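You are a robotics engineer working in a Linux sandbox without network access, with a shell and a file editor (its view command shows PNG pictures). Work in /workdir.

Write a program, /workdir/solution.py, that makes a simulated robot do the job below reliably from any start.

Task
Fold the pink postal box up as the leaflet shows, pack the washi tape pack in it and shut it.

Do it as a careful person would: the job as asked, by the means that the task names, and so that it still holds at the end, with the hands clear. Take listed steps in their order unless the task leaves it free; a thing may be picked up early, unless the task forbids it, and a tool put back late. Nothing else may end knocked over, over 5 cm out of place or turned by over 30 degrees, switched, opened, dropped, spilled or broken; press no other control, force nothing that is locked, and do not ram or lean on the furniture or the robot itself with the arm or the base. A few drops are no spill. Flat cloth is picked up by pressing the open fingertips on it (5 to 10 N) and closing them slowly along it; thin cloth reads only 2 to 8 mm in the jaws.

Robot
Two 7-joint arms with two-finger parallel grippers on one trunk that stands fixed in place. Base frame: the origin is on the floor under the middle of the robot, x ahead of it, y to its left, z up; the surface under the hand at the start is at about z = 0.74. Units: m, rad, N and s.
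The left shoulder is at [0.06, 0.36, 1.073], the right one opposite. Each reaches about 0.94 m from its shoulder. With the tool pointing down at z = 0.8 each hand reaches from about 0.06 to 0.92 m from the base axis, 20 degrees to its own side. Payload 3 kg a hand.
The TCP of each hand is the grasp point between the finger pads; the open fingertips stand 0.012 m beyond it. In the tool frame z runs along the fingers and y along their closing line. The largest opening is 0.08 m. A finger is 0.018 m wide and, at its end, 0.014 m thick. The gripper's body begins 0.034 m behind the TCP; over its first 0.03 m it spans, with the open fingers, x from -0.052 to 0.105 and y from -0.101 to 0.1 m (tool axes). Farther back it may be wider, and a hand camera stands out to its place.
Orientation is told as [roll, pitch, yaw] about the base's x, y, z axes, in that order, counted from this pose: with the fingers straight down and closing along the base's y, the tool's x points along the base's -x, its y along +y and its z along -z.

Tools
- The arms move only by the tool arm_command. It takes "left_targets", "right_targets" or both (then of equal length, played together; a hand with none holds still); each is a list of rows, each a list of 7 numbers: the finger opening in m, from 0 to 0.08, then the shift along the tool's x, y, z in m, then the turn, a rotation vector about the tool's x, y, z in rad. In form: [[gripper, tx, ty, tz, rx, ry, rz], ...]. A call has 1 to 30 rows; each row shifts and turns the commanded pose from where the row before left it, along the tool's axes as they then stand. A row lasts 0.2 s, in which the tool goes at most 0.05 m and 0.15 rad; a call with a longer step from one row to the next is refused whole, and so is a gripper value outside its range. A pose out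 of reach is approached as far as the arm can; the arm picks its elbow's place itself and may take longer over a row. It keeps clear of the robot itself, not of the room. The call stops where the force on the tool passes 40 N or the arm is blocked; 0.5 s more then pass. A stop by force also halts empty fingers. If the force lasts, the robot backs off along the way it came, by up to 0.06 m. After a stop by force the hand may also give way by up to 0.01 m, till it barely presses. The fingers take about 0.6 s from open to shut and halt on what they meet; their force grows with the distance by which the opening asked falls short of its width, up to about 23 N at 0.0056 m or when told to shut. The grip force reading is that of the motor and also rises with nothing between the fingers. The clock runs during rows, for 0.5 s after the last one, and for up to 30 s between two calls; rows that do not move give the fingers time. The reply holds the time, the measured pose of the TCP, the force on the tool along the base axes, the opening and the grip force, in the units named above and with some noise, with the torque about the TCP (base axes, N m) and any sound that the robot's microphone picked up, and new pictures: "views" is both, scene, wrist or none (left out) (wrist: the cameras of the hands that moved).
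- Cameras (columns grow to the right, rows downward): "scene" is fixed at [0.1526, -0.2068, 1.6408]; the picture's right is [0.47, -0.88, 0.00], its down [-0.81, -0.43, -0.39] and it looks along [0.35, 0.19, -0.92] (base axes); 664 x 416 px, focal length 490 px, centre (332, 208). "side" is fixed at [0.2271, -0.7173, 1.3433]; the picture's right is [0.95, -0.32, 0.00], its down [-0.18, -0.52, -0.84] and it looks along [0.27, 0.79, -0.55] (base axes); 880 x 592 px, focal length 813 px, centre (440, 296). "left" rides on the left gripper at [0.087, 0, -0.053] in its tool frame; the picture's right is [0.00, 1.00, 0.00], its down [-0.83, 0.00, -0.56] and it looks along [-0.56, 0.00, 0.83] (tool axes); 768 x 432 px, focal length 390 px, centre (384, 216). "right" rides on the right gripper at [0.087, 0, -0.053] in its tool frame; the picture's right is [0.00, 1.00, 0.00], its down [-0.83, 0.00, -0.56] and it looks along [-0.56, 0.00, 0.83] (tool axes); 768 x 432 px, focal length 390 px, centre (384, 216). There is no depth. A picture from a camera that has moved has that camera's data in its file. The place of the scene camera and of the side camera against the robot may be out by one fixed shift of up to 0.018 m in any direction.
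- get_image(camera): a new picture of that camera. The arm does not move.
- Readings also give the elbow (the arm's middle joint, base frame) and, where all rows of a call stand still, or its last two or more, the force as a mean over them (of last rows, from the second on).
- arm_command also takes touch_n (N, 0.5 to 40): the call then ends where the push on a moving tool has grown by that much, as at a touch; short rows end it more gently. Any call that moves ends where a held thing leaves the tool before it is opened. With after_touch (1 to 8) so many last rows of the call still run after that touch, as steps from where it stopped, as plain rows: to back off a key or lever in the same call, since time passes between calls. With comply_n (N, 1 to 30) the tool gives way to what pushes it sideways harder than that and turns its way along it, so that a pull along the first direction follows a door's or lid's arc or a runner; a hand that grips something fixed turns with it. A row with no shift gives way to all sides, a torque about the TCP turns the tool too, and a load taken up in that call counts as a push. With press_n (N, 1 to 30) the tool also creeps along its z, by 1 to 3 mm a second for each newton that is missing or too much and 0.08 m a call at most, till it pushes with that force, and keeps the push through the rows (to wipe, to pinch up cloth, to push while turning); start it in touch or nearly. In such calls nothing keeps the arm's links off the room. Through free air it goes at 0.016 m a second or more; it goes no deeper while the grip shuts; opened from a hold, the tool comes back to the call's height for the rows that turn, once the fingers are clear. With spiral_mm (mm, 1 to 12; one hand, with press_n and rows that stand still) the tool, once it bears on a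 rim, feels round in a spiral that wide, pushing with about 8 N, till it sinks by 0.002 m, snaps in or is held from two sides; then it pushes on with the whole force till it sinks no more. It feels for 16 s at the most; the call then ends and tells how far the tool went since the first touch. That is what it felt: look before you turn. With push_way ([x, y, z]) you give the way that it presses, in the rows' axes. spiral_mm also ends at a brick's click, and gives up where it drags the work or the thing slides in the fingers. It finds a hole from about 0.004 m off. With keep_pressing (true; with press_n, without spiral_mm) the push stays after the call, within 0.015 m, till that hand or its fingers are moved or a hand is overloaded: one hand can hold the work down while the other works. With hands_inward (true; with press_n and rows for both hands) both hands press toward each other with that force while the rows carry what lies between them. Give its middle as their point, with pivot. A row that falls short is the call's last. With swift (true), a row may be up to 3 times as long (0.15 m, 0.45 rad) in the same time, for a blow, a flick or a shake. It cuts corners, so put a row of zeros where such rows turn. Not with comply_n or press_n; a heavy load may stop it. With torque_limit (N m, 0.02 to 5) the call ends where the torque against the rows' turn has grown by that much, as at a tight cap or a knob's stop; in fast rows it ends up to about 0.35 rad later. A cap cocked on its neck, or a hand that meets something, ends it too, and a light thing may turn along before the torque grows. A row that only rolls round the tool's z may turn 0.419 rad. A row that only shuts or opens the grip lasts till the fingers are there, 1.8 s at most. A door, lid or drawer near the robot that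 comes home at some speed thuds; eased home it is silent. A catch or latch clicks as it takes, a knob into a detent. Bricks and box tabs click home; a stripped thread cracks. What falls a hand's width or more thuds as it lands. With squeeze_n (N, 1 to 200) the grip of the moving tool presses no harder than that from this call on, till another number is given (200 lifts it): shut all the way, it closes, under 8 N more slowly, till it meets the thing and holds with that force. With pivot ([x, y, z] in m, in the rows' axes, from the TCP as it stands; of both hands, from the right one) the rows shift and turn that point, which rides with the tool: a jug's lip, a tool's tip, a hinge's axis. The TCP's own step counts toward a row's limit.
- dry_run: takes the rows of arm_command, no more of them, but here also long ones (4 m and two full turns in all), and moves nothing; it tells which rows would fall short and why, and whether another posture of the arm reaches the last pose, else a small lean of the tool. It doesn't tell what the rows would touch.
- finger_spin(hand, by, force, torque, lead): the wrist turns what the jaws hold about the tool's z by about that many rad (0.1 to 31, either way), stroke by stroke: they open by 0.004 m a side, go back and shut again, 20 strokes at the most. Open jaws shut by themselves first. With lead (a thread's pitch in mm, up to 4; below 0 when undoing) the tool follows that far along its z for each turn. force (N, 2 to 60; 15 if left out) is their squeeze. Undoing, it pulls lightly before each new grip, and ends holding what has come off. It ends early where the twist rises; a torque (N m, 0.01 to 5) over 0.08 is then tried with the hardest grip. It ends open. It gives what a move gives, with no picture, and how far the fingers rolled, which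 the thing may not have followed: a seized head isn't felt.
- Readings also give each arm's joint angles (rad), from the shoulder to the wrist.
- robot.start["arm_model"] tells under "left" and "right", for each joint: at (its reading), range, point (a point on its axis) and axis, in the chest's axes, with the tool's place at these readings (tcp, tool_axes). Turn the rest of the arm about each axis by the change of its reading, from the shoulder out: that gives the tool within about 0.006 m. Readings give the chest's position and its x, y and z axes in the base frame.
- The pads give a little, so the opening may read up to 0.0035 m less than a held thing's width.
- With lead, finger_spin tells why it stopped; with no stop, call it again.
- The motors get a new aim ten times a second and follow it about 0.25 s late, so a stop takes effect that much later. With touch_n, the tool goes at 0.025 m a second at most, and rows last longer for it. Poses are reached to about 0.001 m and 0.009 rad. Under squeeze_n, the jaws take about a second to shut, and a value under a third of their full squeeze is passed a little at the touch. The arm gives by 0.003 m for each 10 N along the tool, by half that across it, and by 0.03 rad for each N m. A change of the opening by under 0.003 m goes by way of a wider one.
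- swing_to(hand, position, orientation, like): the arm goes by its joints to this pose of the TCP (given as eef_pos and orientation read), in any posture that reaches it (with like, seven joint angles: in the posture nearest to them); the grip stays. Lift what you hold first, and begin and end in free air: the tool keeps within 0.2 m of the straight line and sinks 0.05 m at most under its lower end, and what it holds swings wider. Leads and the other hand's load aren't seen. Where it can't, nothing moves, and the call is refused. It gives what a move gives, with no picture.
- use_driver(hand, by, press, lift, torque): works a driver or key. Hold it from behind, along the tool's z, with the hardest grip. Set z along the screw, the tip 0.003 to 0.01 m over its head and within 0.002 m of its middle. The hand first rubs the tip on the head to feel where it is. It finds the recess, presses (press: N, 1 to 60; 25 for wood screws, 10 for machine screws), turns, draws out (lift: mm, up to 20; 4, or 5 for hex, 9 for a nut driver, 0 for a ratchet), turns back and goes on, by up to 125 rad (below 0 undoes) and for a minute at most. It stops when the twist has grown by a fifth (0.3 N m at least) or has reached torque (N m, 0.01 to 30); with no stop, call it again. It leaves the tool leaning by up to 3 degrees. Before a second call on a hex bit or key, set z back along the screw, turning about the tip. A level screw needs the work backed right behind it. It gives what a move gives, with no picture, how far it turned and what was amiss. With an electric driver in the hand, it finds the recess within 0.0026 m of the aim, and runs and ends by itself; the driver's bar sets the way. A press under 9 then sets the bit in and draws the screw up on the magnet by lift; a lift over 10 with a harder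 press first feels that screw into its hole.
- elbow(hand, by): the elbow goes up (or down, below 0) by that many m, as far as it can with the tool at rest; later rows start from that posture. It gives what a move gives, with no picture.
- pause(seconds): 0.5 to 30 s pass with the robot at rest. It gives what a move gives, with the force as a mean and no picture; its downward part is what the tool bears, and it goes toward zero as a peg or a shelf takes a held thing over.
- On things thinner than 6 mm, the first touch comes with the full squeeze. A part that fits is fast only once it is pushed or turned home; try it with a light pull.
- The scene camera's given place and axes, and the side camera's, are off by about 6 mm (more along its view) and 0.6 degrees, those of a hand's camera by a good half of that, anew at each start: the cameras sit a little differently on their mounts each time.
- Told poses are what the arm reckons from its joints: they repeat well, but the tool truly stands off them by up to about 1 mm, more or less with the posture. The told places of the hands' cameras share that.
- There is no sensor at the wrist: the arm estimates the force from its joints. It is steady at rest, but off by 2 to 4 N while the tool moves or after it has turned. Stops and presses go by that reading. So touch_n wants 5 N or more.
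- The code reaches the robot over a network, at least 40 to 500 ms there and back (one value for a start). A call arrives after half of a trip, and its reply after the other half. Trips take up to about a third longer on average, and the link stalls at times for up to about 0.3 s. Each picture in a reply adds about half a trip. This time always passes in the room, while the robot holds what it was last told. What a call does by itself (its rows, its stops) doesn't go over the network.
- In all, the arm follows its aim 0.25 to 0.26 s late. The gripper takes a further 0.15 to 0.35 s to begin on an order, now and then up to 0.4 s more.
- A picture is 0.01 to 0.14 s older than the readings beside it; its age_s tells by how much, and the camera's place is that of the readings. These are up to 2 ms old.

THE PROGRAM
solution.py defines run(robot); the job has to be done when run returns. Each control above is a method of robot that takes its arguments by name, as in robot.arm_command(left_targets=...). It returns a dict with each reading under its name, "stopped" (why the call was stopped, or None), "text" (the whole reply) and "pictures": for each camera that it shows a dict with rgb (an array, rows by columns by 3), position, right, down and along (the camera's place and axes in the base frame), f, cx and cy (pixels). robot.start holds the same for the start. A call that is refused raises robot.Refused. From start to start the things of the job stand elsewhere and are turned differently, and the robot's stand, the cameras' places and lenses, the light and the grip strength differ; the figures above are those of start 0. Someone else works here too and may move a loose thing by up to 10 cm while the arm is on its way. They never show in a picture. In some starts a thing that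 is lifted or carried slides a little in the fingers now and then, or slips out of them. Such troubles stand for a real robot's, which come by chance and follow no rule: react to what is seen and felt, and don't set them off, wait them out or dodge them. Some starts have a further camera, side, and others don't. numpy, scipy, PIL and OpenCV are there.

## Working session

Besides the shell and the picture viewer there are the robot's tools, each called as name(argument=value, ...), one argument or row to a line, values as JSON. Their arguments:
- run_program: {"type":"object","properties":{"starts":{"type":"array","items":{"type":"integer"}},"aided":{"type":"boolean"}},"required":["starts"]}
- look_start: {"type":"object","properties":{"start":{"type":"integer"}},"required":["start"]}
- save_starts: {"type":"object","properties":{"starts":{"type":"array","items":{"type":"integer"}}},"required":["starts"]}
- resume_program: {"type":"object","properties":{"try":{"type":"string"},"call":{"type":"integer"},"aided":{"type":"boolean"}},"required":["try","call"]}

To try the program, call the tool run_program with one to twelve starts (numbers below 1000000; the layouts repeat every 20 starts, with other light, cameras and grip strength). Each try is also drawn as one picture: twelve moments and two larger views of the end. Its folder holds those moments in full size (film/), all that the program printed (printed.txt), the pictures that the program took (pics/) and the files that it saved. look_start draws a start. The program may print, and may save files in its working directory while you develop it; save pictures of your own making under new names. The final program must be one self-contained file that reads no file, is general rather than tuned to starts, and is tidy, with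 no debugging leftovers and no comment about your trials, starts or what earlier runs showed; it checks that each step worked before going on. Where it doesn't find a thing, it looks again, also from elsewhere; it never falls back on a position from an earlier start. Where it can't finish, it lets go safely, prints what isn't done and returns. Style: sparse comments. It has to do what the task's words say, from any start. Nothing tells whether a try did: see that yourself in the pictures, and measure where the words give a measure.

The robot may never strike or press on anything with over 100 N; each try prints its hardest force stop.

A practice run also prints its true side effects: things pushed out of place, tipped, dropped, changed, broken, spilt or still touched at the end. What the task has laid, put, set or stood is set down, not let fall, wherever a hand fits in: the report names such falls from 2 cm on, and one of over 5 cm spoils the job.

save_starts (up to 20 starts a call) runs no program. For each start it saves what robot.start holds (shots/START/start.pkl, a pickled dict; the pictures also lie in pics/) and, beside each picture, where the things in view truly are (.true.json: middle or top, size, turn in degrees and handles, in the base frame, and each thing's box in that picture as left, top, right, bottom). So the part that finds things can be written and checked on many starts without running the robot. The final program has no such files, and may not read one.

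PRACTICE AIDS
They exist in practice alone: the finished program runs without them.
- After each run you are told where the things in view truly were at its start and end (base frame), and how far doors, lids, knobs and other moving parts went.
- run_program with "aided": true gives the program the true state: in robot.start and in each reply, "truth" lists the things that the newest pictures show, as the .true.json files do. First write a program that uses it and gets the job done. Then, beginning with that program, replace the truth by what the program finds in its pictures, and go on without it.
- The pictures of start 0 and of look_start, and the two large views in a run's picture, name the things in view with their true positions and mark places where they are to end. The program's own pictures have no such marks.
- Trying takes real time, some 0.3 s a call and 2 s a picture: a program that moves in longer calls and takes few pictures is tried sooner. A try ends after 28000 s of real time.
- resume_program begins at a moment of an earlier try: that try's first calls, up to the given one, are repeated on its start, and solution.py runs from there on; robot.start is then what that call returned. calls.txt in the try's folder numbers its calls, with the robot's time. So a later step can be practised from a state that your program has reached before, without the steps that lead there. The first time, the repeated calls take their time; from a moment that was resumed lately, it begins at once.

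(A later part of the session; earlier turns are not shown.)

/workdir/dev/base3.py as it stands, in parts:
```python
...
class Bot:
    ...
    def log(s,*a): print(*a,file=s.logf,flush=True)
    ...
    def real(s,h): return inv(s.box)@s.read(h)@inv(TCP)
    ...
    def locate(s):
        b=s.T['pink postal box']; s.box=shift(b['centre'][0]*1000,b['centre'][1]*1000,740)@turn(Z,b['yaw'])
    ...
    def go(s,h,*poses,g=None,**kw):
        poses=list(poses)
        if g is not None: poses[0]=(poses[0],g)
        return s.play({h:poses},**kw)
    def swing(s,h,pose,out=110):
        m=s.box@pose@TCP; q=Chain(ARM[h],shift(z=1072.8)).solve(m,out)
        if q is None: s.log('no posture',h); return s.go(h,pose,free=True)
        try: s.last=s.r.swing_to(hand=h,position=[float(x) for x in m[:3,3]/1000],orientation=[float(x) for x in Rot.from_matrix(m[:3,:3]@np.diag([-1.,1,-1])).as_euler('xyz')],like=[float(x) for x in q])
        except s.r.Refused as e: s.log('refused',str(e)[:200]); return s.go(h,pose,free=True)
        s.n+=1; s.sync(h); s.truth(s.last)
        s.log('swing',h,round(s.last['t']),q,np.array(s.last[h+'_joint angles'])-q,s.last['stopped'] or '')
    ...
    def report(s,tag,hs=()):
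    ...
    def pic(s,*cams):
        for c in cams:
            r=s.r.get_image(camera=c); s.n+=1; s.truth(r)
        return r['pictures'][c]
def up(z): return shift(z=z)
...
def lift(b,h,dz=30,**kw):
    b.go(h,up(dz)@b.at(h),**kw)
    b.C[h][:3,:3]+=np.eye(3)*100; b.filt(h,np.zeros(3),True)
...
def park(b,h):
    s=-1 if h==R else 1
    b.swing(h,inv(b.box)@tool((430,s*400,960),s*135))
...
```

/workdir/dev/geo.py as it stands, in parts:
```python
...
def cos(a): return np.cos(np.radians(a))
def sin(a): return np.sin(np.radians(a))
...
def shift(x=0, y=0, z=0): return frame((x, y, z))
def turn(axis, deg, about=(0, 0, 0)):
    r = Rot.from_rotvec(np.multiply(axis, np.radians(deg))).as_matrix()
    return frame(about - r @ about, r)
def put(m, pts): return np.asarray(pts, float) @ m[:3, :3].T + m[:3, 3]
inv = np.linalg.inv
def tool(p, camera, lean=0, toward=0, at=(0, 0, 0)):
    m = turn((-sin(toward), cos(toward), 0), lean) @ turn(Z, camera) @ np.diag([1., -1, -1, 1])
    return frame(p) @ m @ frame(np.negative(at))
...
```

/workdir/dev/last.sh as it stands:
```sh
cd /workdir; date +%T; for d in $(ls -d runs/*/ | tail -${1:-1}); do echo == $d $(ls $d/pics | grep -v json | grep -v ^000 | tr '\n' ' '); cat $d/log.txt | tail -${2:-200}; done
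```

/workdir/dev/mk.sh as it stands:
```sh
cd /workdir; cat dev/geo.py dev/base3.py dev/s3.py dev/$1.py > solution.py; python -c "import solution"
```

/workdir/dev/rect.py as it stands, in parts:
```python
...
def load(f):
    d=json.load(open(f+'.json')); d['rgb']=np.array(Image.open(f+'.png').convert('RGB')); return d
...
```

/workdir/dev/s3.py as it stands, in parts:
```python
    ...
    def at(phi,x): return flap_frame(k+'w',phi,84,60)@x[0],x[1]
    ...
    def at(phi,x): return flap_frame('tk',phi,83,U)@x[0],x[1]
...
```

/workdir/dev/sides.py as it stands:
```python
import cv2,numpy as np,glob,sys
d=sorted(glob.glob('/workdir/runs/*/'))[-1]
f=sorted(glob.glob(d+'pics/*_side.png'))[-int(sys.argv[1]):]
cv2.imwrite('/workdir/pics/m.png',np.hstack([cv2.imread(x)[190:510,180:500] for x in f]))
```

resume_program(
  try="044_start16",
  call=201,
  aided=true,
)

```text
start 16: the program ran to its end; ended at 447 s after 24 calls; force stops 0; side effects: none; picture: runs/050_start16/film.png
truly, at the start (base frame, m): pink postal box middle [0.359, -0.101, 0.741], turned -94.0 degrees; washi tape pack middle [0.578, 0.098, 0.75], turned 55.0 degrees; pink postal box inside top [0.363, -0.101, 0.742], turned -94.0 degrees; pink postal box right back ear middle [0.427, -0.218, 0.741], turned to 0.0 degrees (shut 90.0, open 0.0); pink postal box right lid wing middle [0.507, -0.212, 0.741], turned to 0.0 degrees (shut 90.0, open 0.0); leaflet middle [0.784, -0.115, 0.873], turned -90.0 degrees; pink postal box right inner wall middle [0.347, -0.267, 0.741], turned to 0.0 degrees (shut 90.0, open 0.0); pink postal box right wall top middle [0.349, -0.242, 0.741], turned to 0.0 degrees (shut 90.0, open 0.0); letter peg middle [0.475, -0.5, 0.767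], turned -90.0 degrees; pink postal box left lid wing middle [0.522, -0.013, 0.741], turned to 0.0 degrees (shut 90.0, open 0.0); pink postal box right outer wall middle [0.351, -0.215, 0.741], turned to 0.0 degrees (shut 90.0, open 0.0); letter peg middle [0.42, -0.5, 0.767], turned -90.0 degrees; letter peg middle [0.53, -0.5, 0.767], turned -90.0 degrees; letter rack middle [0.475, -0.5, 0.75], turned -90.0 degrees; pink postal box lid middle [0.513, -0.112, 0.741], turned to -0.0 degrees (shut 90.0, open 0.0); pink postal box back wall middle [0.437, -0.106, 0.741], turned to -0.0 degrees (shut 90.0, open 0.0)
truly, at the end (base frame, m): pink postal box lid middle [0.371, -0.073, 0.787], turned to 91.2 degrees (shut 90.0, open 0.0); pink postal box tuck flap middle [0.324, -0.078, 0.764], turned to 101.0 degrees (shut 90.0, open 0.0); pink postal box front wall middle [0.318, -0.079, 0.765], turned to 89.7 degrees (shut 90.0, open 0.0); pink postal box back wall middle [0.424, -0.067, 0.765], turned to 91.1 degrees (shut 90.0, open 0.0); pink postal box left wall top middle [0.361, 0.015, 0.789], turned to 91.8 degrees (shut 90.0, open 0.0); pink postal box right wall top middle [0.381, -0.161, 0.789], turned to 87.9 degrees (shut 90.0, open 0.0); pink postal box left lid wing middle [0.361, 0.007, 0.769], turned to 96.5 degrees (shut 90.0, open 0.0); pink postal box right lid wing middle [0.378, -0.153, 0.769], turned to 97.5 degrees (shut 90.0, open 0.0); pink postal box left inner wall middle [0.362, 0.013, 0.765], turned to 88.2 degrees (shut 90.0, open 0.0); pink postal box right inner wall middle [0.38, -0.158, 0.766], turned to 91.2 degrees (shut 90.0, open 0.0); pink postal box left outer wall middle [0.361, 0.018, 0.765], turned to 89.5 degrees (shut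 90.0, open 0.0); pink postal box right outer wall middle [0.381, -0.163, 0.765], turned to 89.4 degrees (shut 90.0, open 0.0); letter peg middle [0.475, -0.5, 0.767], turned -90.0 degrees; letter peg middle [0.53, -0.5, 0.767], turned -90.0 degrees; letter rack middle [0.475, -0.5, 0.75], turned -90.0 degrees; peg holder middle [0.475, -0.685, 0.758], turned -90.0 degrees
truly, parts that move: pink postal box right back ear turns from 90 (shut) to 0 (open) degrees: 0 at the start, 0 to 0 on the way, 0 at the end; pink postal box right lid wing turns from 90 (shut) to 0 (open) degrees: 0 at the start, 0 to 97.6 on the way, 97.5 at the end; pink postal box right inner wall turns from 90 (shut) to 0 (open) degrees: 0 at the start, 0 to 91.2 on the way, 91.2 at the end; pink postal box right wall top turns from 90 (shut) to 0 (open) degrees: 0 at the start, 0 to 87.9 on the way, 87.9 at the end; pink postal box left lid wing turns from 90 (shut) to 0 (open) degrees: 0 at the start, 0 to 96.6 on the way, 96.5 at the end; pink postal box right outer wall turns from 90 (shut) to 0 (open) degrees: 0 at the start, 0 to 89.4 on the way, 89.4 at the end; pink postal box lid turns from 90 (shut) to 0 (open) degrees: -0 at the start, -6 to 92 on the way, 91.2 at the end; pink postal box back wall turns from 90 (shut) to 0 (open) degrees: -0 at the start, -0 to 91.1 on the way, 91.1 at the end
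```

```bash
cd /workdir && sh dev/last.sh | grep -v ^swing | cut -c1-200 | tail -n +6; python dev/sides.py 4
```

```text
[10:421] eased l[ 0 39 141] e[0.5 -0 0.1] F[2 -4 -2] g34.7 |box[0 -8 1] -1/0 lid=-6 tk=107
[11:424] half l[-0 -11 109] e[-0.2 0.9 0.4] F[0 -2 -1] g27.0 |box[ 0 -15 1] 0/0 lid=32 tk=137
[12:425] near l[ 0 -28 86] e[0.1 -0.5 1.2] F[-2 -1 1] g27.7 |box[ 1 -14 1] 0/0 lid=53 tk=140
[14:427] in l[ 0 -33 64] e[0.1 0.4 1 ] F[-1 -2 3] g28.1 |box[ 1 -12 1] 0/0 lid=71 tk=146
[16:428] loose l[-0 -50 61] e[-0.5 -0 0.2] F[0 -2 -1] g55.3 |box[ 0 -16 1] 1/0 lid=76 tk=100
[17:430] home l[ 0 -51 46] e[0.3 0.3 0.4] F[-0 -4 2] g55.3 |box[ 1 -16 1] 1/0 lid=92
[18:431] over l[ 1 -25 49] e[0.5 -0.6 1.4] F[1 -5 5] g0.0 |box[ 1 -18 1] 0/0
[19:434] press l[ 1 -24 48] e[0 0 0] F[-1 -5 16] g0.0 |box[ 1 -18 1] 0/0
[22:436] off l[-0 -24 82] e[-1 0.3 -5.9] F[1 -3 -2] g0.0 |box[ 1 -18 1] 0/0
[23:447] pause |box[ 1 -18 1] 0/0
[24:447] end |box[ 1 -18 1] 0/0
```

View /workdir/pics/m.png

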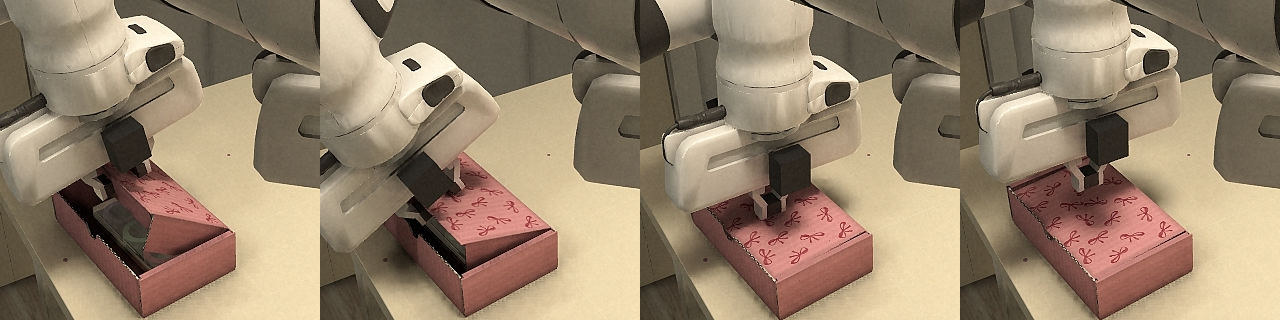

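```bash
cd /workdir && cat dev/rect.py | head -40; python - <<'E'
import json,glob,pickle,numpy as np
for k in range(20):
    T={}
    for f in glob.glob(f'shots/{k}/pics/*.true.json'):
        d=json.load(open(f)); d=d if isinstance(d,list) else d.get('things',d)
        for t in d: T[t['name']]=t
    st=pickle.load(open(f'shots/{k}/start.pkl','rb'))
    g=lambda n:(' '.join(f'{x*1000:.0f}' for x in T[n]['centre'])+f" {T[n]['yaw']:.0f}") if n in T else '-'
    print(k,'|',g('pink postal box'),'|',g('washi tape pack'),'|',g('leaflet'),'|',g('letter rack'),'|',np.round(st['chest position'],3),'side' in st['pictures'])
print({n:t.get('size') for n,t in T.items() if 'pink postal box ' not in n})
E
```

```text
import numpy as np, json, cv2
from PIL import Image
def load(f):
    d=json.load(open(f+'.json')); d['rgb']=np.array(Image.open(f+'.png').convert('RGB')); return d
def proj(c,P):
    d=P-np.array(c['position']); z=d@np.array(c['along'])
    return np.stack([c['cx']+c['f']*(d@np.array(c['right']))/z, c['cy']+c['f']*(d@np.array(c['down']))/z],-1)
def rect(c,o,u,v,ur,vr,s,grid=10):
    U,V=np.meshgrid(np.arange(ur[0],ur[1],1/s),np.arange(vr[1],vr[0],-1/s))
    P=np.array(o)+U[...,None]*np.array(u)/1000+V[...,None]*np.array(v)/1000
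    px=proj(c,P).astype(np.float32)-.5
    im=cv2.remap(c['rgb'],px[...,0],px[...,1],cv2.INTER_CUBIC)
    ov=im.copy()
    if grid:
      for a in range(-1000,1000,grid):
        cv2.line(ov,(int((a-ur[0])*s),0),(int((a-ur[0])*s),9999),(0,255,255) if a%(5*grid) else (0,0,255),1)
        cv2.line(ov,(0,int((vr[1]-a)*s)),(9999,int((vr[1]-a)*s)),(0,255,255) if a%(5*grid) else (0,0,255),1)
      im=cv2.addWeighted(im,.7,ov,.3,0)
      for a in range(-1000,1000,grid*2):
        cv2.putText(im,str(a),(int((a-ur[0])*s),12),0,.4,(255,255,0)); cv2.putText(im,str(a),(0,int((vr[1]-a)*s)),0,.4,(255,255,0))
    return im
0 | 399 -103 741 -75 | 577 136 750 153 | - | 475 -450 750 -90 | [-0.     0.     1.073] True
1 | 486 -123 741 -97 | 450 88 751 9 | - | - | [ 0.    -0.     1.073] True
2 | 377 -158 741 -78 | 524 111 750 158 | 734 -115 873 -90 | 425 -500 750 -90 | [-0.    -0.     1.073] True
3 | 494 -13 741 102 | 733 68 750 -172 | 833 -217 873 -92 | 525 -550 750 -90 | [-0.     0.     1.073] True
4 | 369 -101 741 -89 | 583 94 750 95 | - | - | [0.    0.    1.073] True
5 | 348 -98 741 -78 | 541 52 751 -25 | 734 -155 873 -88 | 425 -550 750 -90 | [-0.     0.     1.073] True
6 | 345 -104 741 -89 | 536 48 751 -167 | 735 -121 873 -88 | 425 -550 750 -90 | [ 0.    -0.     1.073] True
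7 | 362 55 741 -87 | 508 138 752 -86 | 734 -65 873 -90 | - | [0.    0.    1.073] True
8 | 379 -90 741 -134 | 532 106 750 148 | 729 -96 873 -89 | - | [ 0.    -0.     1.073] True
9 | 339 -23 741 -88 | 550 141 750 139 | 734 -65 873 -90 | 425 -450 750 -90 | [-0.    -0.     1.073] True
10 | 424 -123 741 -102 | 556 122 750 -12 | - | 525 -500 750 -90 | [-0.    -0.     1.073] True
11 | 471 -323 741 -41 | 499 -21 750 53 | - | 525 -600 750 -90 | [-0.    -0.     1.073] True
12 | 347 -117 741 -74 | 546 92 750 167 | 736 -117 873 -88 | - | [-0.     0.     1.073] True
13 | 372 -85 741 -106 | 514 109 750 -24 | 734 -115 873 -90 | - | [0.    0.    1.073] True
14 | 446 14 741 -112 | 532 226 750 -5 | - | - | [-0.     0.     1.073] True
15 | 335 -146 741 -74 | 473 57 750 -24 | - | 425 -550 750 -90 | [-0.     0.     1.073] True
16 | 359 -101 741 -94 | 578 98 750 55 | 784 -115 873 -90 | 475 -500 750 -90 | [0.    0.    1.073] True
17 | 433 -80 741 -55 | 494 127 752 -3 | - | 475 -500 750 -90 | [-0.     0.     1.073] True
18 | 684 -105 741 162 | 702 75 750 -124 | - | - | [0.    0.    1.073] True
19 | 393 -122 741 -92 | 566 63 750 56 | - | - | [0.    0.    1.073] True
{'pink postal box': [0.181, 0.107, 0.002], 'washi tape pack': [0.124, 0.044, 0.02], 'letter peg': [0.016, 0.016, 0.042]}
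```

```bash
cd /workdir && python - <<'E'
import pickle,numpy as np,cv2
out=[]; s=.36
for k in range(20):
    c=pickle.load(open(f'shots/{k}/start.pkl','rb'))['pictures']['scene']
    Yg,Xg=np.meshgrid(np.arange(400,-700,-1/s),np.arange(1000,150,-1/s))
    d=np.stack([Xg,Yg,Xg*0+740],-1)/1000-c['position']; z=d@c['along']
    im=cv2.remap(np.ascontiguousarray(c['rgb']),np.float32(c['cx']+c['f']*(d@c['right'])/z),np.float32(c['cy']+c['f']*(d@c['down'])/z),1)
    for x in range(200,1000,100):
        for y in range(-600,400,100): cv2.circle(im,(int((400-y)*s),int((1000-x)*s)),3 if (x,y)==(400,0) else 1,(0,0,255),-1)
    cv2.putText(im,str(k),(5,25),0,.8,(255,255,0),2); out.append(im)
cv2.imwrite('pics/m.png',np.vstack([np.hstack(out[i:i+5]) for i in range(0,20,5)])[...,::-1])
E
```

```text
(no output)
```

View /workdir/pics/m.png

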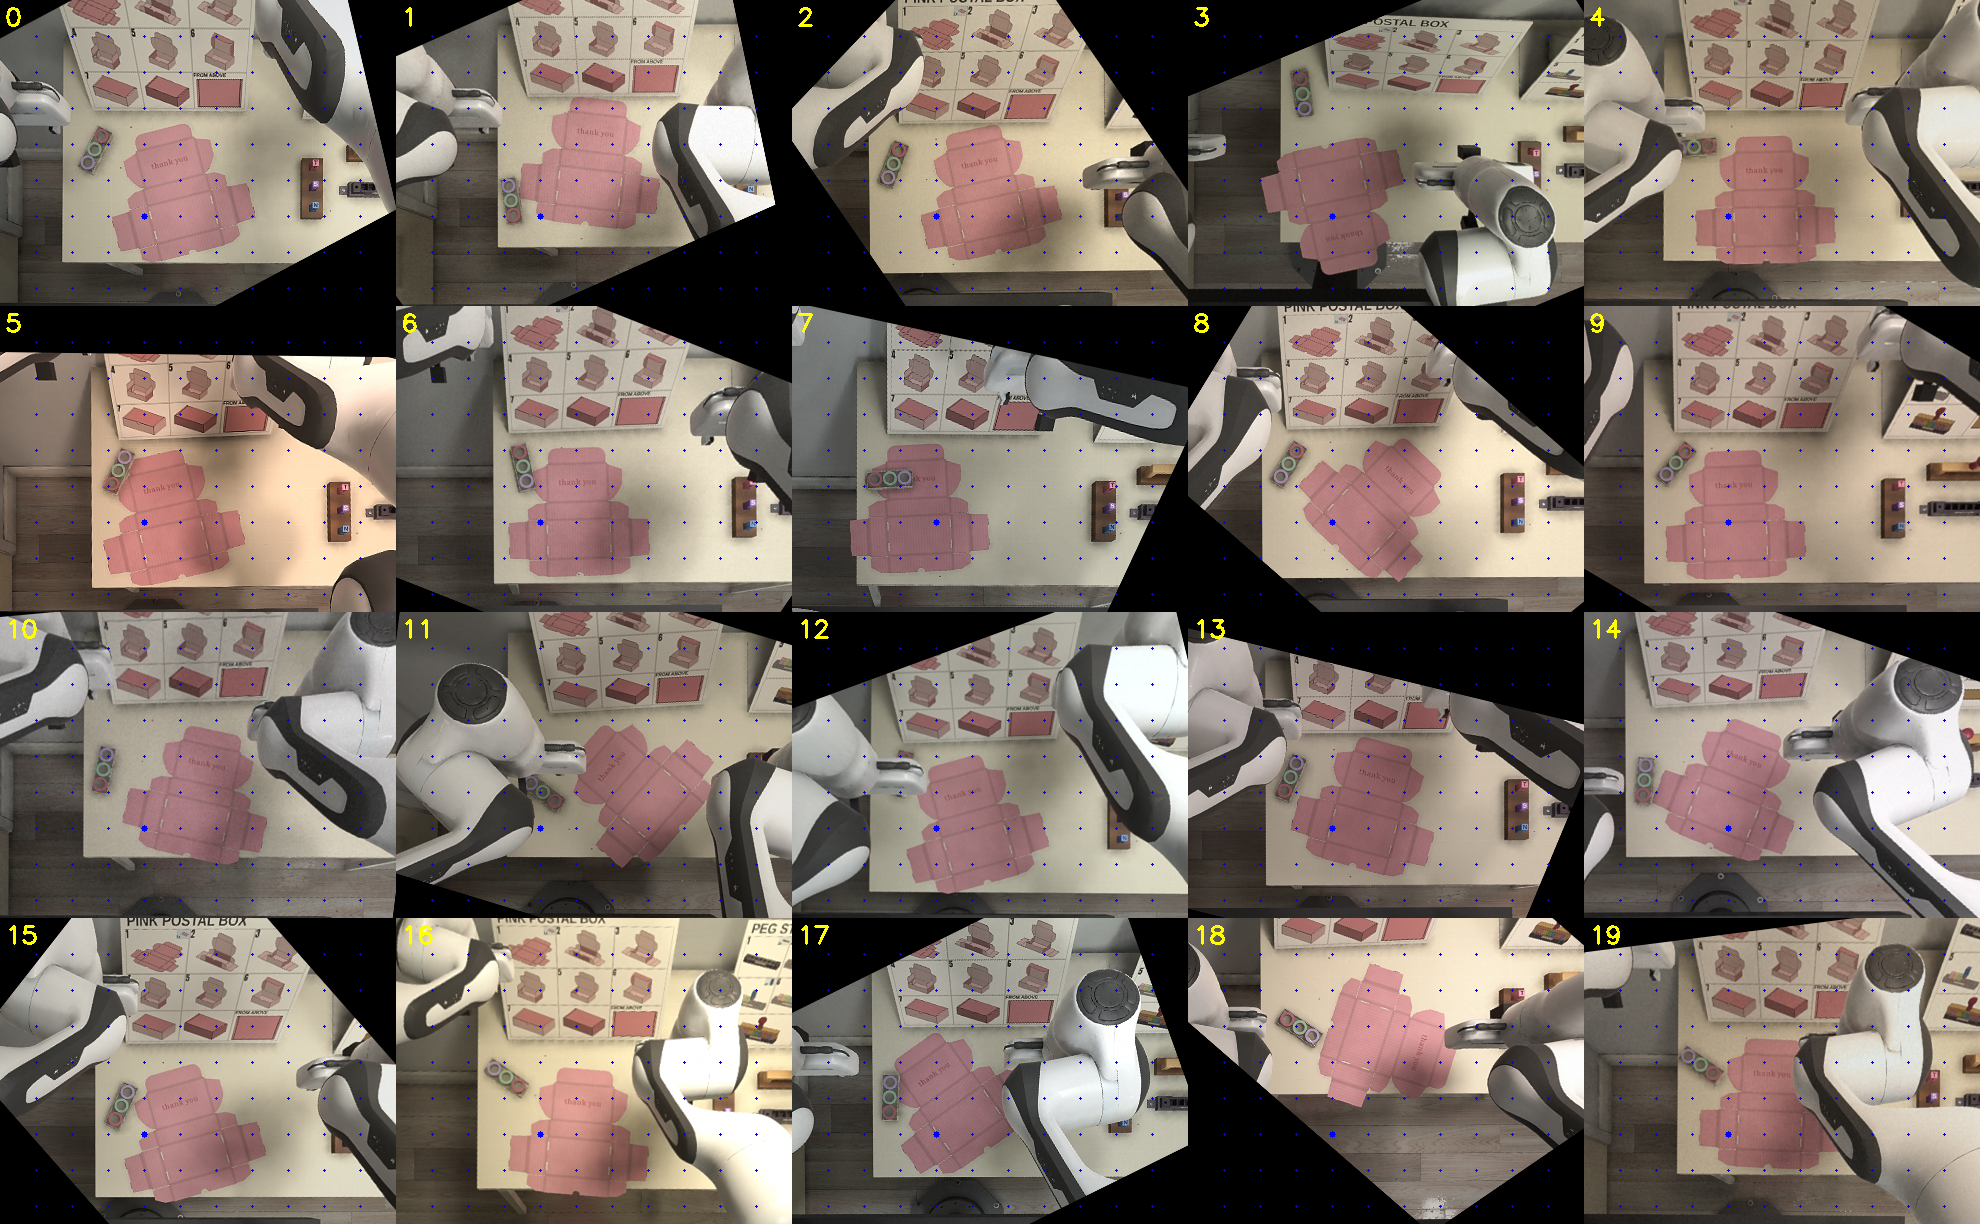

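```bash
cd /workdir && cat > dev/e51.py <<'E'
def drag(b,h,at,az,n,moves,v,w,tag):
    b.pic('scene'); b.locate()
    g=tool((*at,2),az)
    b.swing(h,up(120)@g); b.go(h,up(4)@g,g=80,free=True)
    try:
        b.go(h,*[b.at(h)]*5,press_n=n,keep_pressing=True,tag=tag)
        for dx,dy,a in moves:
            p=b.at(h); b.go(h,shift(dx,dy)@turn(Z,a,p[:3,3])@p,press_n=n,keep_pressing=True,v=v,w=w,tag=f'{dx},{dy},{a}')
    except Stop: pass
    lift(b,h,100); park(b,h)
def job(b):
    park(b,R); park(b,L)
    M=[(0,0,30),(40,0,0),(-40,0,-30)]
    drag(b,R,(0,40),0,6,M,4,.05,'A')
    drag(b,R,(0,78),0,6,M,8,.1,'B')
    drag(b,R,(0,40),90,3,M,8,.1,'C')
    drag(b,R,(0,40),90,12,M,8,.1,'D')
E
sh dev/mk.sh e51
```

```text
(no output)
```

run_program(
  starts=[4],
  aided=true,
)

```text
start 4: the program ran to its end; ended at 72 s after 40 calls; force stops 2, the hardest at 40 N; side effects: none; picture: runs/051_start4/film.png
truly, at the start (base frame, m): pink postal box middle [0.369, -0.101, 0.741], turned -89.0 degrees; washi tape pack middle [0.583, 0.094, 0.75], turned 95.0 degrees; pink postal box inside top [0.373, -0.101, 0.742], turned -89.0 degrees; pink postal box left lid wing middle [0.523, 0.002, 0.741], turned to 0.0 degrees (shut 90.0, open 0.0); pink postal box left back ear middle [0.442, 0.012, 0.741], turned to 0.0 degrees (shut 90.0, open 0.0); pink postal box left inner wall middle [0.365, 0.066, 0.741], turned to 0.0 degrees (shut 90.0, open 0.0); pink postal box left wall top middle [0.366, 0.04, 0.741], turned to 0.0 degrees (shut 90.0, open 0.0); pink postal box left outer wall middle [0.366, 0.014, 0.741], turned to 0.0 degrees (shut 90.0, open 0.0); pink postal box right lid wing middle [0.527, -0.198, 0.741], turned to 0.0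 degrees (shut 90.0, open 0.0); pink postal box right back ear middle [0.447, -0.211, 0.741], turned to 0.0 degrees (shut 90.0, open 0.0); letter peg middle [0.53, -0.5, 0.767], turned -90.0 degrees; letter peg middle [0.475, -0.5, 0.767], turned -90.0 degrees; pink postal box lid middle [0.523, -0.098, 0.741], turned to -0.0 degrees (shut 90.0, open 0.0); pink postal box tuck flap middle [0.596, -0.096, 0.741], turned to -0.0 degrees (shut 90.0, open 0.0); pink postal box right inner wall middle [0.373, -0.268, 0.741], turned to 0.0 degrees (shut 90.0, open 0.0); pink postal box right wall top middle [0.372, -0.242, 0.741], turned to 0.0 degrees (shut 90.0, open 0.0)
truly, at the end (base frame, m): pink postal box middle [0.377, -0.127, 0.741], turned -87.0 degrees; washi tape pack middle [0.583, 0.094, 0.75], turned 95.0 degrees; pink postal box inside top [0.381, -0.127, 0.742], turned -87.0 degrees; letter peg middle [0.475, -0.5, 0.767], turned -90.0 degrees; letter peg middle [0.53, -0.5, 0.767], turned -90.0 degrees; letter rack middle [0.475, -0.5, 0.75], turned -90.0 degrees; pink postal box right inner wall middle [0.385, -0.294, 0.741], turned to 0.0 degrees (shut 90.0, open 0.0); pink postal box right wall top middle [0.384, -0.268, 0.741], turned to 0.0 degrees (shut 90.0, open 0.0); pink postal box right outer wall middle [0.383, -0.242, 0.741], turned to 0.1 degrees (shut 90.0, open 0.0); pink postal box right back ear middle [0.458, -0.235, 0.741], turned to 0.2 degrees (shut 90.0, open 0.0); pink postal box right front ear middle [0.307, -0.242, 0.741], turned to 0.0 degrees (shut 90.0, open 0.0); pink postal box right lid wing middle [0.538, -0.22, 0.741], turned to 0.2 degrees (shut 90.0, open 0.0); pink postal box back wall middle [0.455, -0.124, 0.741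], turned to 0.0 degrees (shut 90.0, open 0.0); stamp handle middle [0.575, -0.685, 0.79], turned -90.0 degrees; pink postal box lid middle [0.531, -0.12, 0.741], turned to -0.0 degrees (shut 90.0, open 0.0); pink postal box front wall middle [0.3, -0.131, 0.741], turned to 0.1 degrees (shut 90.0, open 0.0)
truly, parts that move: pink postal box left lid wing turns from 90 (shut) to 0 (open) degrees: 0 at the start, 0 to 0.3 on the way, 0.3 at the end; pink postal box left back ear turns from 90 (shut) to 0 (open) degrees: 0 at the start, 0 to 0.3 on the way, 0.3 at the end; pink postal box left inner wall turns from 90 (shut) to 0 (open) degrees: 0 at the start, 0 to 0 on the way, -0 at the end; pink postal box left wall top turns from 90 (shut) to 0 (open) degrees: 0 at the start, 0 to 0 on the way, 0 at the end; pink postal box left outer wall turns from 90 (shut) to 0 (open) degrees: 0 at the start, 0 to 0.1 on the way, 0.1 at the end; pink postal box right lid wing turns from 90 (shut) to 0 (open) degrees: 0 at the start, 0 to 0.2 on the way, 0.2 at the end; pink postal box right back ear turns from 90 (shut) to 0 (open) degrees: 0 at the start, 0 to 0.2 on the way, 0.2 at the end; pink postal box lid turns from 90 (shut) to 0 (open) degrees: -0 at the start, -0 to -0 on the way, -0 at the end
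```

```bash
cd /workdir && sh dev/last.sh | grep -v ^swing | cut -c1-220
```

```text
02:19:08
== runs/051_start4/ 003_scene.png 012_side.png 013_scene.png 017_scene.png 028_scene.png 040_scene.png 046_side.png 047_scene.png
[6:11] A r[0 39 3] e[0 0 0] F[3 -1 6] g80.0 |box[0 0 1] 0/0
[7:14] 0,0,30 r[0 40 3] e[0 0 0] F[1 2 6] g80.0 |box[-0 -1 1] 2/0
[8:17] 40,0,0 r[40 39 3] e[0 0 0] F[-3 2 9] g80.0 |box[18 1 1] 2/0
[9:18] STOP -40,0,-30 r[29 40 3] e[0 0 0] F[1 2 -1] g80.0 |box[15 2 1] 1/0 !!stopped in row 5 (right hand): the force on the tool passed its limit at 40 N (the readings are from after the stop); the commande
[17:31] B r[-0 78 3] e[0 0 0] F[1 2 4] g80.0 |box[0 0 1] 0/0
[18:33] 0,0,30 r[1 78 3] e[0 0 0] F[-1 3 5] g80.0 |box[2 -0 1] 3/0
[19:34] 40,0,0 r[40 78 3] e[0 0 0] F[-0 0 6] g80.0 |box[21 2 1] 2/0
[20:36] -40,0,-30 r[0 79 3] e[0 0 0] F[1 2 4] g80.0 |box[8 5 1] 0/0
[26:48] C r[1 40 5] e[0 0 0] F[1 3 2] g80.0 |box[0 0 1] 0/0
[27:50] 0,0,30 r[0 40 3] e[0 0 0] F[1 3 4] g80.0 |box[1 -2 1] 1/0
[28:52] 40,0,0 r[41 39 3] e[0 0 0] F[-1 2 6] g80.0 |box[11 -2 1] 2/0
[29:53] -40,0,-30 r[1 39 3] e[0 0 0] F[2 2 4] g80.0 |box[4 1 1] 1/0
[35:66] D r[-0 40 2] e[0 0 0] F[3 1 11] g79.6 |box[0 0 1] 0/0
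[36:66] STOP 0,0,30 r[-1 39 3] e[0 0 0] F[0 2 1] g80.0 |box[-1 0 1] 0/0 !!stopped in row 1 (right hand): the force on the tool passed its limit at 40 N (the readings are from after the stop); the commande
```

```bash
cd /workdir && for d in runs/01[2-9]* runs/02[0-9]*; do if grep -q flick $d/log.txt 2>/dev/null; then echo $d; grep -E "flick|\] back|STOP|press" $d/log.txt | head -7 | cut -c1-170; fi; done; for d in runs/00[2-9]* runs/01[01]*; do echo $d; tail -n 3 $d/printed.txt $d/log.txt 2>/dev/null | grep -v "^==" | cut -c1-140 | grep . ; done
```

```text
runs/019_start10
[8] press r[10. 28.7 7.9] e[-0.1 0.6 -2.6] F[ 3.1 -4.6 19.2] g79.6 |box[0. 0. 1.] -102/0
[20] flick l[-44.7 -93. 34. ] e[ 0.3 -4.1 1.1] F[ -1.1 -11.1 5.3] g39.5 |box[-1. 4. 1.] -103/0 F=42
[22] back l[ -45.2 -118.1 32.8] e[-0.2 0.4 0.3] F[2.1 0.1 0.5] g40.1 |box[-1. 4. 1.] -103/0 F=16
[41] back l[-44.3 -93.5 15.3] e[ 0.7 -0.2 -0.1] F[ 0.9 1.2 -0.2] g40.1 |box[0. 0. 1.] -103/0 F=53
[52] back l[-44.7 -93.1 15.4] e[0.3 0.2 0. ] F[ 0.6 0.4 -0.6] g40.1 |box[0. 0. 1.] -103/0 F=62
[63] back l[-44.8 -93.7 14.9] e[ 0.2 -0.3 -0.5] F[-0.3 -0.9 1.6] g40.1 |box[ 0. -1. 1.] -103/0 F=74
[78] back l[-45. -93.7 14.5] e[ 0. -0.3 -0.9] F[ 0.9 0.7 -1.3] g40.1 |box[0. 0. 1.] -103/0 F=85 lfe=-11 rfe=-11
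runs/020_start16
[6] press r[168.9 -0.2 4.4] e[-0.3 -0.3 -2.7] F[-0.6 0.5 9.4] g66.0 |box[0. 0. 1.] -94/0
[18] flick l[ -0.8 -92.8 32.9] e[-0.8 -3.2 -0.8] F[-2.7 -6.2 -1.4] g39.6 |box[ 7. 20. 35.] -100/14 F=8 B=-1 RT=7 RI=7
[19] back l[ -0.4 -119.5 33.2] e[-0.2 -0.4 0.4] F[ 0.6 -0.6 -0.4] g39.9 |box[ 2. 19. 1.] -100/0 rbe=1
[27] flick l[ 0.5 -89.5 34.5] e[ 0.4 -0. 0.8] F[ 0. -2.3 -2.1] g39.9 |box[ 2. 17. 1.] -104/0 rbe=1
[28] back l[ 0.6 -119. 32.8] e[ 0.4 -0.3 0.3] F[-0.7 0.5 -3.6] g39.9 |box[ 2. 17. 1.] -104/0 rbe=1
[35] flick l[ -0.4 -91.9 32.8] e[-0.3 -2.3 -0.9] F[-1.5 -7.1 -3.2] g39.6 |box[ 7. 20. 34.] -111/14 F=8 B=-1 rbe=1 RT=6 RI=7
[36] back l[ 0.7 -119.2 33. ] e[ 0.5 -0.4 0.4] F[ 1.4 1.4 -1.5] g39.9 |box[ 3. 20. 1.] -111/0 rfe=1 rbe=1
runs/021_start16
[10] press r[ 9.4 30.4 7.7] e[-0.8 -0.5 -2.8] F[-0.2 -6.6 15.1] g80.1 |box[0. 0. 1.] -94/0
[21] flick l[-40.2 -89.7 34. ] e[-0.2 -0.2 0.3] F[ 1.1 -1.4 -1.7] g30.4 |box[-1. 3. 1.] -95/0 F=14
[22] back l[ -40. -118.8 32.3] e[ 0.1 -0.1 -0.1] F[-1.1 -0.9 -1.2] g30.4 |box[-1. 3. 1.] -95/0 F=14
[39] press l[-169.2 -0.2 4.2] e[ 0.3 -0.2 -3. ] F[-0.7 -4.3 12.7] g66.1 |box[0. 0. 1.] -95/0 F=77
[51] flick r[ -0.3 183.2 147.5] e[-0.2 -1.1 0.8] F[-0.5 0.3 -0.6] g39.9 |box[ 0. -3. 2.] -96/0 F=77 B=-1 lbe=1 LO=-1 lid=4
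[52] back r[ -0.1 222.3 173.9] e[-0.1 -0.1 0.6] F[-0.4 0.4 0.8] g39.9 |box[ 0. -3. 2.] -96/0 F=77 B=-1 lbe=1 LO=-1 lid=4
[70] flick r[ 0.1 185.3 146.4] e[ 0.1 0.9 -0.3] F[ 0.2 0.5 -0.4] g39.9 |box[-1. -1. 3.] -96/0 F=77 B=31 lbe=1 LO=-1 lid=24 tk=4
runs/022_start16
[9] press r[ 9.9 31.3 7.5] e[-0.2 0.4 -2.8] F[ 1.5 -3.3 14.1] g79.7 |box[0. 0. 1.] -94/0
[20] flick l[-40.1 -89.7 33.9] e[-0.1 -0.2 0.2] F[ 1.1 -0.8 0. ] g30.4 |box[-1. 3. 1.] -95/0 F=6
[22] back l[ -39.7 -118.8 32.6] e[ 0.1 -0.1 0.1] F[ 0.4 0.6 -0.4] g30.4 |box[-1. 3. 1.] -95/0 F=6
[28] flick l[-40.7 -91.5 34. ] e[-0.6 -2. 0.3] F[-1.9 -7. -2. ] g30.6 |box[-0. 1. 1.] -95/0 F=52
[30] back l[ -39.8 -118.8 32.6] e[ 0.1 -0.1 0.1] F[ 0. 0. -0.9] g30.4 |box[-0. 1. 1.] -95/0 F=22
[56] press l[-29.6 -15.8 2.1] e[ 0.3 -0.7 -3. ] F[-3.1 -2.9 14.9] g70.7 |box[0. 0. 1.] -95/0 F=86 lfe=-5 rfe=-5
[67] flick r[ -0.6 179.1 141.3] e[-0.6 -0.7 -0. ] F[ 1. -0. 0.6] g39.9 |box[ 1. -2. 1.] -95/0 F=86 lfe=-5 rfe=-5 lid=10
runs/023_start16
[4:9] press r[9 31 8] e[-0.6 0.1 -2.7] F[2 -3 14] g79.7 |box[0 0 1] 0/0
[10:19] flick l[-39 -109 1] e[0 0 0] F[-0 -0 -1] g30.4 |box[-0 2 1] 0/0 !!stopped in row 4 (right hand): the force on the tool passed its limit at 40 N (the readings are 
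[11:20] back l[-40 -119 32] e[-0.2 -0.3 -0.1] F[1 -0 -1] g30.4 |box[-0 2 1] 0/0
[15:27] flick l[-40 -89 34] e[-0.4 0.1 0.6] F[-0 -2 -2] g30.4 |box[-0 5 1] 0/0
[16:28] back l[-40 -119 33] e[0.3 0 0.4] F[-1 1 -3] g30.4 |box[-0 5 1] 0/0
[20:35] flick l[-41 -89 34] e[-0.8 0.2 0.2] F[1 -2 -3] g30.4 |box[-0 5 1] 0/0
[21:36] back l[-41 -119 32] e[-0.4 -0.3 -0.2] F[1 1 -1] g30.4 |box[-0 5 1] 0/0
runs/002_start0
left [ 0.4  -0.07  0.87] [0.3995, -0.0703, 0.8702] [0.005, 0.0, -1.574] [0.6, -0.5, -2.2] 0.08
left [ 0.4  -0.07  0.87] [0.3994, -0.0705, 0.8703] [0.005, 0.0, -1.571] [1.6, -0.9, -1.5] 0.0
left [ 0.4  -0.07  0.87] [0.4, -0.0702, 0.8704] [-0.002, 0.0, 0.0] [1.5, 0.4, -0.9] 0.0
runs/003_start1
[34] a20 r[ 50.4 -76.3 18.7] e[ 0.4 -0. -0.1] F[-0. 0.4 0.6] g40.0 |box[1. 2. 1.] -96/0 !!stops so far: 2, the hardest at 40 N
[35] a30 r[ 50.3 -73.2 26. ] e[ 0.3 -0.3 0. ] F[-1.2 -0.4 1.8] g40.0 |box[1. 2. 1.] -96/0 !!stops so far: 2, the hardest at 40 N
[35] pic right side |box[1. 2. 1.] -96/0 !!stops so far: 2, the hardest at 40 N
runs/004_start1
[97] a20 r[ 50.5 -108.8 16.7] e[0.5 0.7 0.7] F[-1.4 0.4 2.9] g0.0 |box[-0. 2. 1.] -96/0
[98] a30 r[ 50.4 -105.9 24. ] e[0.5 0.3 0.9] F[-1.1 -0.1 2. ] g0.0 |box[-0. 2. 1.] -96/0
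[98] pic right side |box[-0. 2. 1.] -96/0
runs/005_start1
[70] pause r[ 50. -97.5 19.1] e[0.1 0.4 0.7] F[-0.4 -0.5 0.3] g0.0 |box[1. 2. 1.] -96/0 F=3
[90] pause |box[1. 2. 1.] -96/0 F=3
[90] pic right side |box[1. 2. 1.] -96/0 F=3
runs/006_start1
[111] back r[ 50.4 -117.5 29. ] e[ 0.3 1.7 -2. ] F[-1.6 1.7 2.1] g0.0 |box[-14. 5. 1.] -66/0 F=44 lfe=-1
[132] pause |box[-14. 5. 1.] -66/0 F=44 lfe=-1
[132] pic right side |box[-14. 5. 1.] -66/0 F=44 lfe=-1
runs/007_start10
[118] back r[ 0.2 -103.6 21.1] e[ 0.3 -12.6 7.4] F[ 0.5 -2. 1.3] g50.0 |box[ 2. 39. 5.] -102/4 F=56 B=4 lw=1
[144] pause |box[ 2. 39. 5.] -102/4 F=56 B=4 lw=1
[144] pic right side |box[ 2. 39. 5.] -102/4 F=56 B=4 lw=1
runs/008_start10
[163] back r[ -0.3 -124.8 39.3] e[ -0.3 -31.6 24.5] F[-0. 1.9 -1.3] g50.0 |box[2. 1. 1.] -102/0
[189] pause |box[2. 1. 1.] -102/0
[189] pic right side |box[2. 1. 1.] -102/0
runs/009_start10
[54] r[39.4 39.7 2.3] e[-0.6 -0.3 2.3] F[-2.1 -1.6 8.6] g79.8 |box[19. -1. 1.] -95/0
[55] r[40. 39.6 19.9] e[ 0. -0.4 -0.1] F[0.7 0.2 0.7] g80.0 |box[19. -1. 1.] -95/0
[55] pic scene |box[19. -1. 1.] -95/0
runs/010_start10
[32] r[20.4 41.9 6.9] e[0.4 1.9 3.9] F[ 1.8 -1.3 13.3] g80.0 |box[13. 2. 1.] -95/0
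[33] r[19.8 40. 19.9] e[-0.2 -0. -0.1] F[ 0.8 -2. 1.2] g80.0 |box[13. 1. 1.] -95/0
[33] pic scene |box[13. 1. 1.] -95/0
runs/011_start10
[144] back l[-31.2 -94.3 13.4] e[-1.3 -0.9 -1.3] F[ 1.1 -2.2 -0.1] g0.0 |box[-0. 1. 1.] -103/0
[170] pause |box[-0. 2. 1.] -103/0
[170] pic right side |box[-0. 2. 1.] -103/0
```

```bash
cd /workdir && cat > dev/e52.py <<'E'
def pry(b,h,M,P=24,N=10,U=-40,Lf=47,T=30):
    flip=turn(Z,180*(h==L))
    def down(): return [float(x) for x in -b.aim[h][2,:3]]
    def E(v,z,t,gap=78): return M@tool((U,v,z),0,t,90,(0,gap/2,0))@flip
    b.swing(h,E(-Lf-6,120,3)); b.go(h,E(-Lf-6,30,3),E(-Lf-6,3,3),g=78,free=True)
    b.go(h,E(-Lf-6,-3,3),v=.7,touch_n=5,tag='touch')
    z0=put(b.real(h)@flip,(0,39,0))[2]; b.log('z0',z0)
    b.go(h,E(-Lf-6,z0+1,3),free=True); b.go(h,E(-Lf-6,z0+.5,3),free=True)
    b.go(h,E(-Lf+3,z0+.5,3),v=3,tag='pushed')
    def Q(t,z):
        gap=44*cos(t)+np.sqrt(Lf**2-(44*sin(t))**2)-13+47-Lf
        return M@tool((U,-Lf+3+91,z),0,t+1.1,90,(0,-gap/2-13,0))@flip
    b.go(h,Q(.8,z0+1.8))
    b.go(h,*[b.at(h)]*8,press_n=P,keep_pressing=True,tag='press')
    b.log('outer z',put(b.real(h)@flip,(0,39,0))[2]-z0,'inner',put(b.real(h)@flip,(0,-52,0))[2]-z0)
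    b.go(h,*[b.at(h)]*8,g=55,squeeze_n=N,press_n=P,keep_pressing=True,tag='squeeze')
    b.log('outer z',put(b.real(h)@flip,(0,39,0))[2]-z0,'inner',put(b.real(h)@flip,(0,-52,0))[2]-z0)
    for t0,t1 in ((0,8),(8,18),(18,T)):
        d=b.at(h)@inv(Q(t0,z0+1.8))
        b.go(h,*[d@Q(t,z0+1.8) for t in np.linspace(t0,t1,6)[1:]],press_n=P,push_way=down(),keep_pressing=True,views='wrist',tag=f't{t1}')
    b.pic('side')
    b.go(h,up(12)@b.at(h),g=80,squeeze_n=200); lift(b,h,60); b.pic(h); b.report('rest')
def job(b):
    park(b,R); park(b,L); b.pic('scene'); b.locate()
    pry(b,L,shift(0,-53.5))
E
sh dev/mk.sh e52
```

```text
(no output)
```

run_program(
  starts=[4],
  aided=true,
)

```text
start 4: the program ran to its end; ended at 18 s after 14 calls; force stops 1, the hardest at 40 N; side effects: post box is still touched; picture: runs/052_start4/film.png
truly, at the start (base frame, m): pink postal box middle [0.369, -0.101, 0.741], turned -89.0 degrees; washi tape pack middle [0.583, 0.094, 0.75], turned 95.0 degrees; pink postal box inside top [0.373, -0.101, 0.742], turned -89.0 degrees; pink postal box left lid wing middle [0.523, 0.002, 0.741], turned to 0.0 degrees (shut 90.0, open 0.0); pink postal box left back ear middle [0.442, 0.012, 0.741], turned to 0.0 degrees (shut 90.0, open 0.0); pink postal box left inner wall middle [0.365, 0.066, 0.741], turned to 0.0 degrees (shut 90.0, open 0.0); pink postal box left wall top middle [0.366, 0.04, 0.741], turned to 0.0 degrees (shut 90.0, open 0.0); pink postal box left outer wall middle [0.366, 0.014, 0.741], turned to 0.0 degrees (shut 90.0, open 0.0); pink postal box right lid wing middle [0.527, -0.198, 0.741], turned to 0.0 degrees (shut 90.0, open 0.0); pink postal box right back ear middle [0.447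, -0.211, 0.741], turned to 0.0 degrees (shut 90.0, open 0.0); letter peg middle [0.53, -0.5, 0.767], turned -90.0 degrees; letter peg middle [0.475, -0.5, 0.767], turned -90.0 degrees; pink postal box lid middle [0.523, -0.098, 0.741], turned to -0.0 degrees (shut 90.0, open 0.0); pink postal box tuck flap middle [0.596, -0.096, 0.741], turned to -0.0 degrees (shut 90.0, open 0.0); pink postal box right inner wall middle [0.373, -0.268, 0.741], turned to 0.0 degrees (shut 90.0, open 0.0); pink postal box right wall top middle [0.372, -0.242, 0.741], turned to 0.0 degrees (shut 90.0, open 0.0)
truly, at the end (base frame, m): pink postal box middle [0.374, -0.101, 0.741], turned -89.0 degrees; washi tape pack middle [0.583, 0.094, 0.75], turned 95.0 degrees; pink postal box inside top [0.378, -0.101, 0.742], turned -89.0 degrees; pink postal box front wall middle [0.297, -0.102, 0.741], turned to 0.0 degrees (shut 90.0, open 0.0); pink postal box left front ear middle [0.296, 0.009, 0.741], turned to 0.1 degrees (shut 90.0, open 0.0); pink postal box left outer wall middle [0.372, 0.014, 0.741], turned to 0.1 degrees (shut 90.0, open 0.0); pink postal box left wall top middle [0.372, 0.04, 0.741], turned to -0.0 degrees (shut 90.0, open 0.0); pink postal box left inner wall middle [0.371, 0.066, 0.741], turned to -0.0 degrees (shut 90.0, open 0.0); pink postal box back wall middle [0.452, -0.1, 0.741], turned to 0.0 degrees (shut 90.0, open 0.0); pink postal box right front ear middle [0.3, -0.214, 0.741], turned to 0.0 degrees (shut 90.0, open 0.0); pink postal box left back ear middle [0.448, 0.012, 0.741], turned to 0.0 degrees (shut 90.0, open 0.0); pink postal box right outer wall middle [0.376, -0.216, 0.741], turned to 0.0 degrees (shut 90.0, open 0.0); pink postal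 box right wall top middle [0.377, -0.242, 0.741], turned to -0.0 degrees (shut 90.0, open 0.0); pink postal box right back ear middle [0.452, -0.211, 0.741], turned to 0.0 degrees (shut 90.0, open 0.0); pink postal box right inner wall middle [0.377, -0.268, 0.741], turned to -0.0 degrees (shut 90.0, open 0.0); pink postal box lid middle [0.528, -0.099, 0.741], turned to 0.0 degrees (shut 90.0, open 0.0)
truly, parts that move: pink postal box left lid wing turns from 90 (shut) to 0 (open) degrees: 0 at the start, 0 to 0 on the way, 0 at the end; pink postal box left back ear turns from 90 (shut) to 0 (open) degrees: 0 at the start, 0 to 0 on the way, 0 at the end; pink postal box left inner wall turns from 90 (shut) to 0 (open) degrees: 0 at the start, 0 to 0 on the way, -0 at the end; pink postal box left wall top turns from 90 (shut) to 0 (open) degrees: 0 at the start, 0 to 0 on the way, -0 at the end; pink postal box left outer wall turns from 90 (shut) to 0 (open) degrees: 0 at the start, 0 to 0.1 on the way, 0.1 at the end; pink postal box right lid wing turns from 90 (shut) to 0 (open) degrees: 0 at the start, 0 to 0 on the way, 0 at the end; pink postal box right back ear turns from 90 (shut) to 0 (open) degrees: 0 at the start, 0 to 0 on the way, 0 at the end; pink postal box lid turns from 90 (shut) to 0 (open) degrees: -0 at the start, -0 to 0.1 on the way, 0 at the end
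```

```bash
cd /workdir && sh dev/last.sh | grep -v ^swing | cut -c1-220
```

```text
02:21:27
== runs/052_start4/ 003_scene.png 015_side.png 016_scene.png
[6:11] STOP touch l[-39 -67 4] e[0 0 0] F[-0 -0 2] g80.0 |box[0 1 1] 0/0 !!stopped in row 3 (left hand): the force on the tool changed by as much as was asked; the commanded pose now lies on the row's line
z0 5.669475614953765
[9:14] pushed l[-40 -59 4] e[0.1 -0.2 0.3] F[-1 -1 3] g79.8 |box[0 5 1] 0/0
[11:16] press l[-40 -58 2] e[0 0 0] F[-10 -4 26] g79.2 |box[0 5 1] 0/0
outer z -3.574323927770437 inner -4.029322031939474
[12:18] STOP squeeze l[-40 -57 3] e[0 0 0] F[-0 -1 0] g76.2 |box[0 5 1] 0/0 !!stopped in row 1 (left hand): the force on the tool passed its limit at 40 N (the readings are from after the stop); the commanded
```

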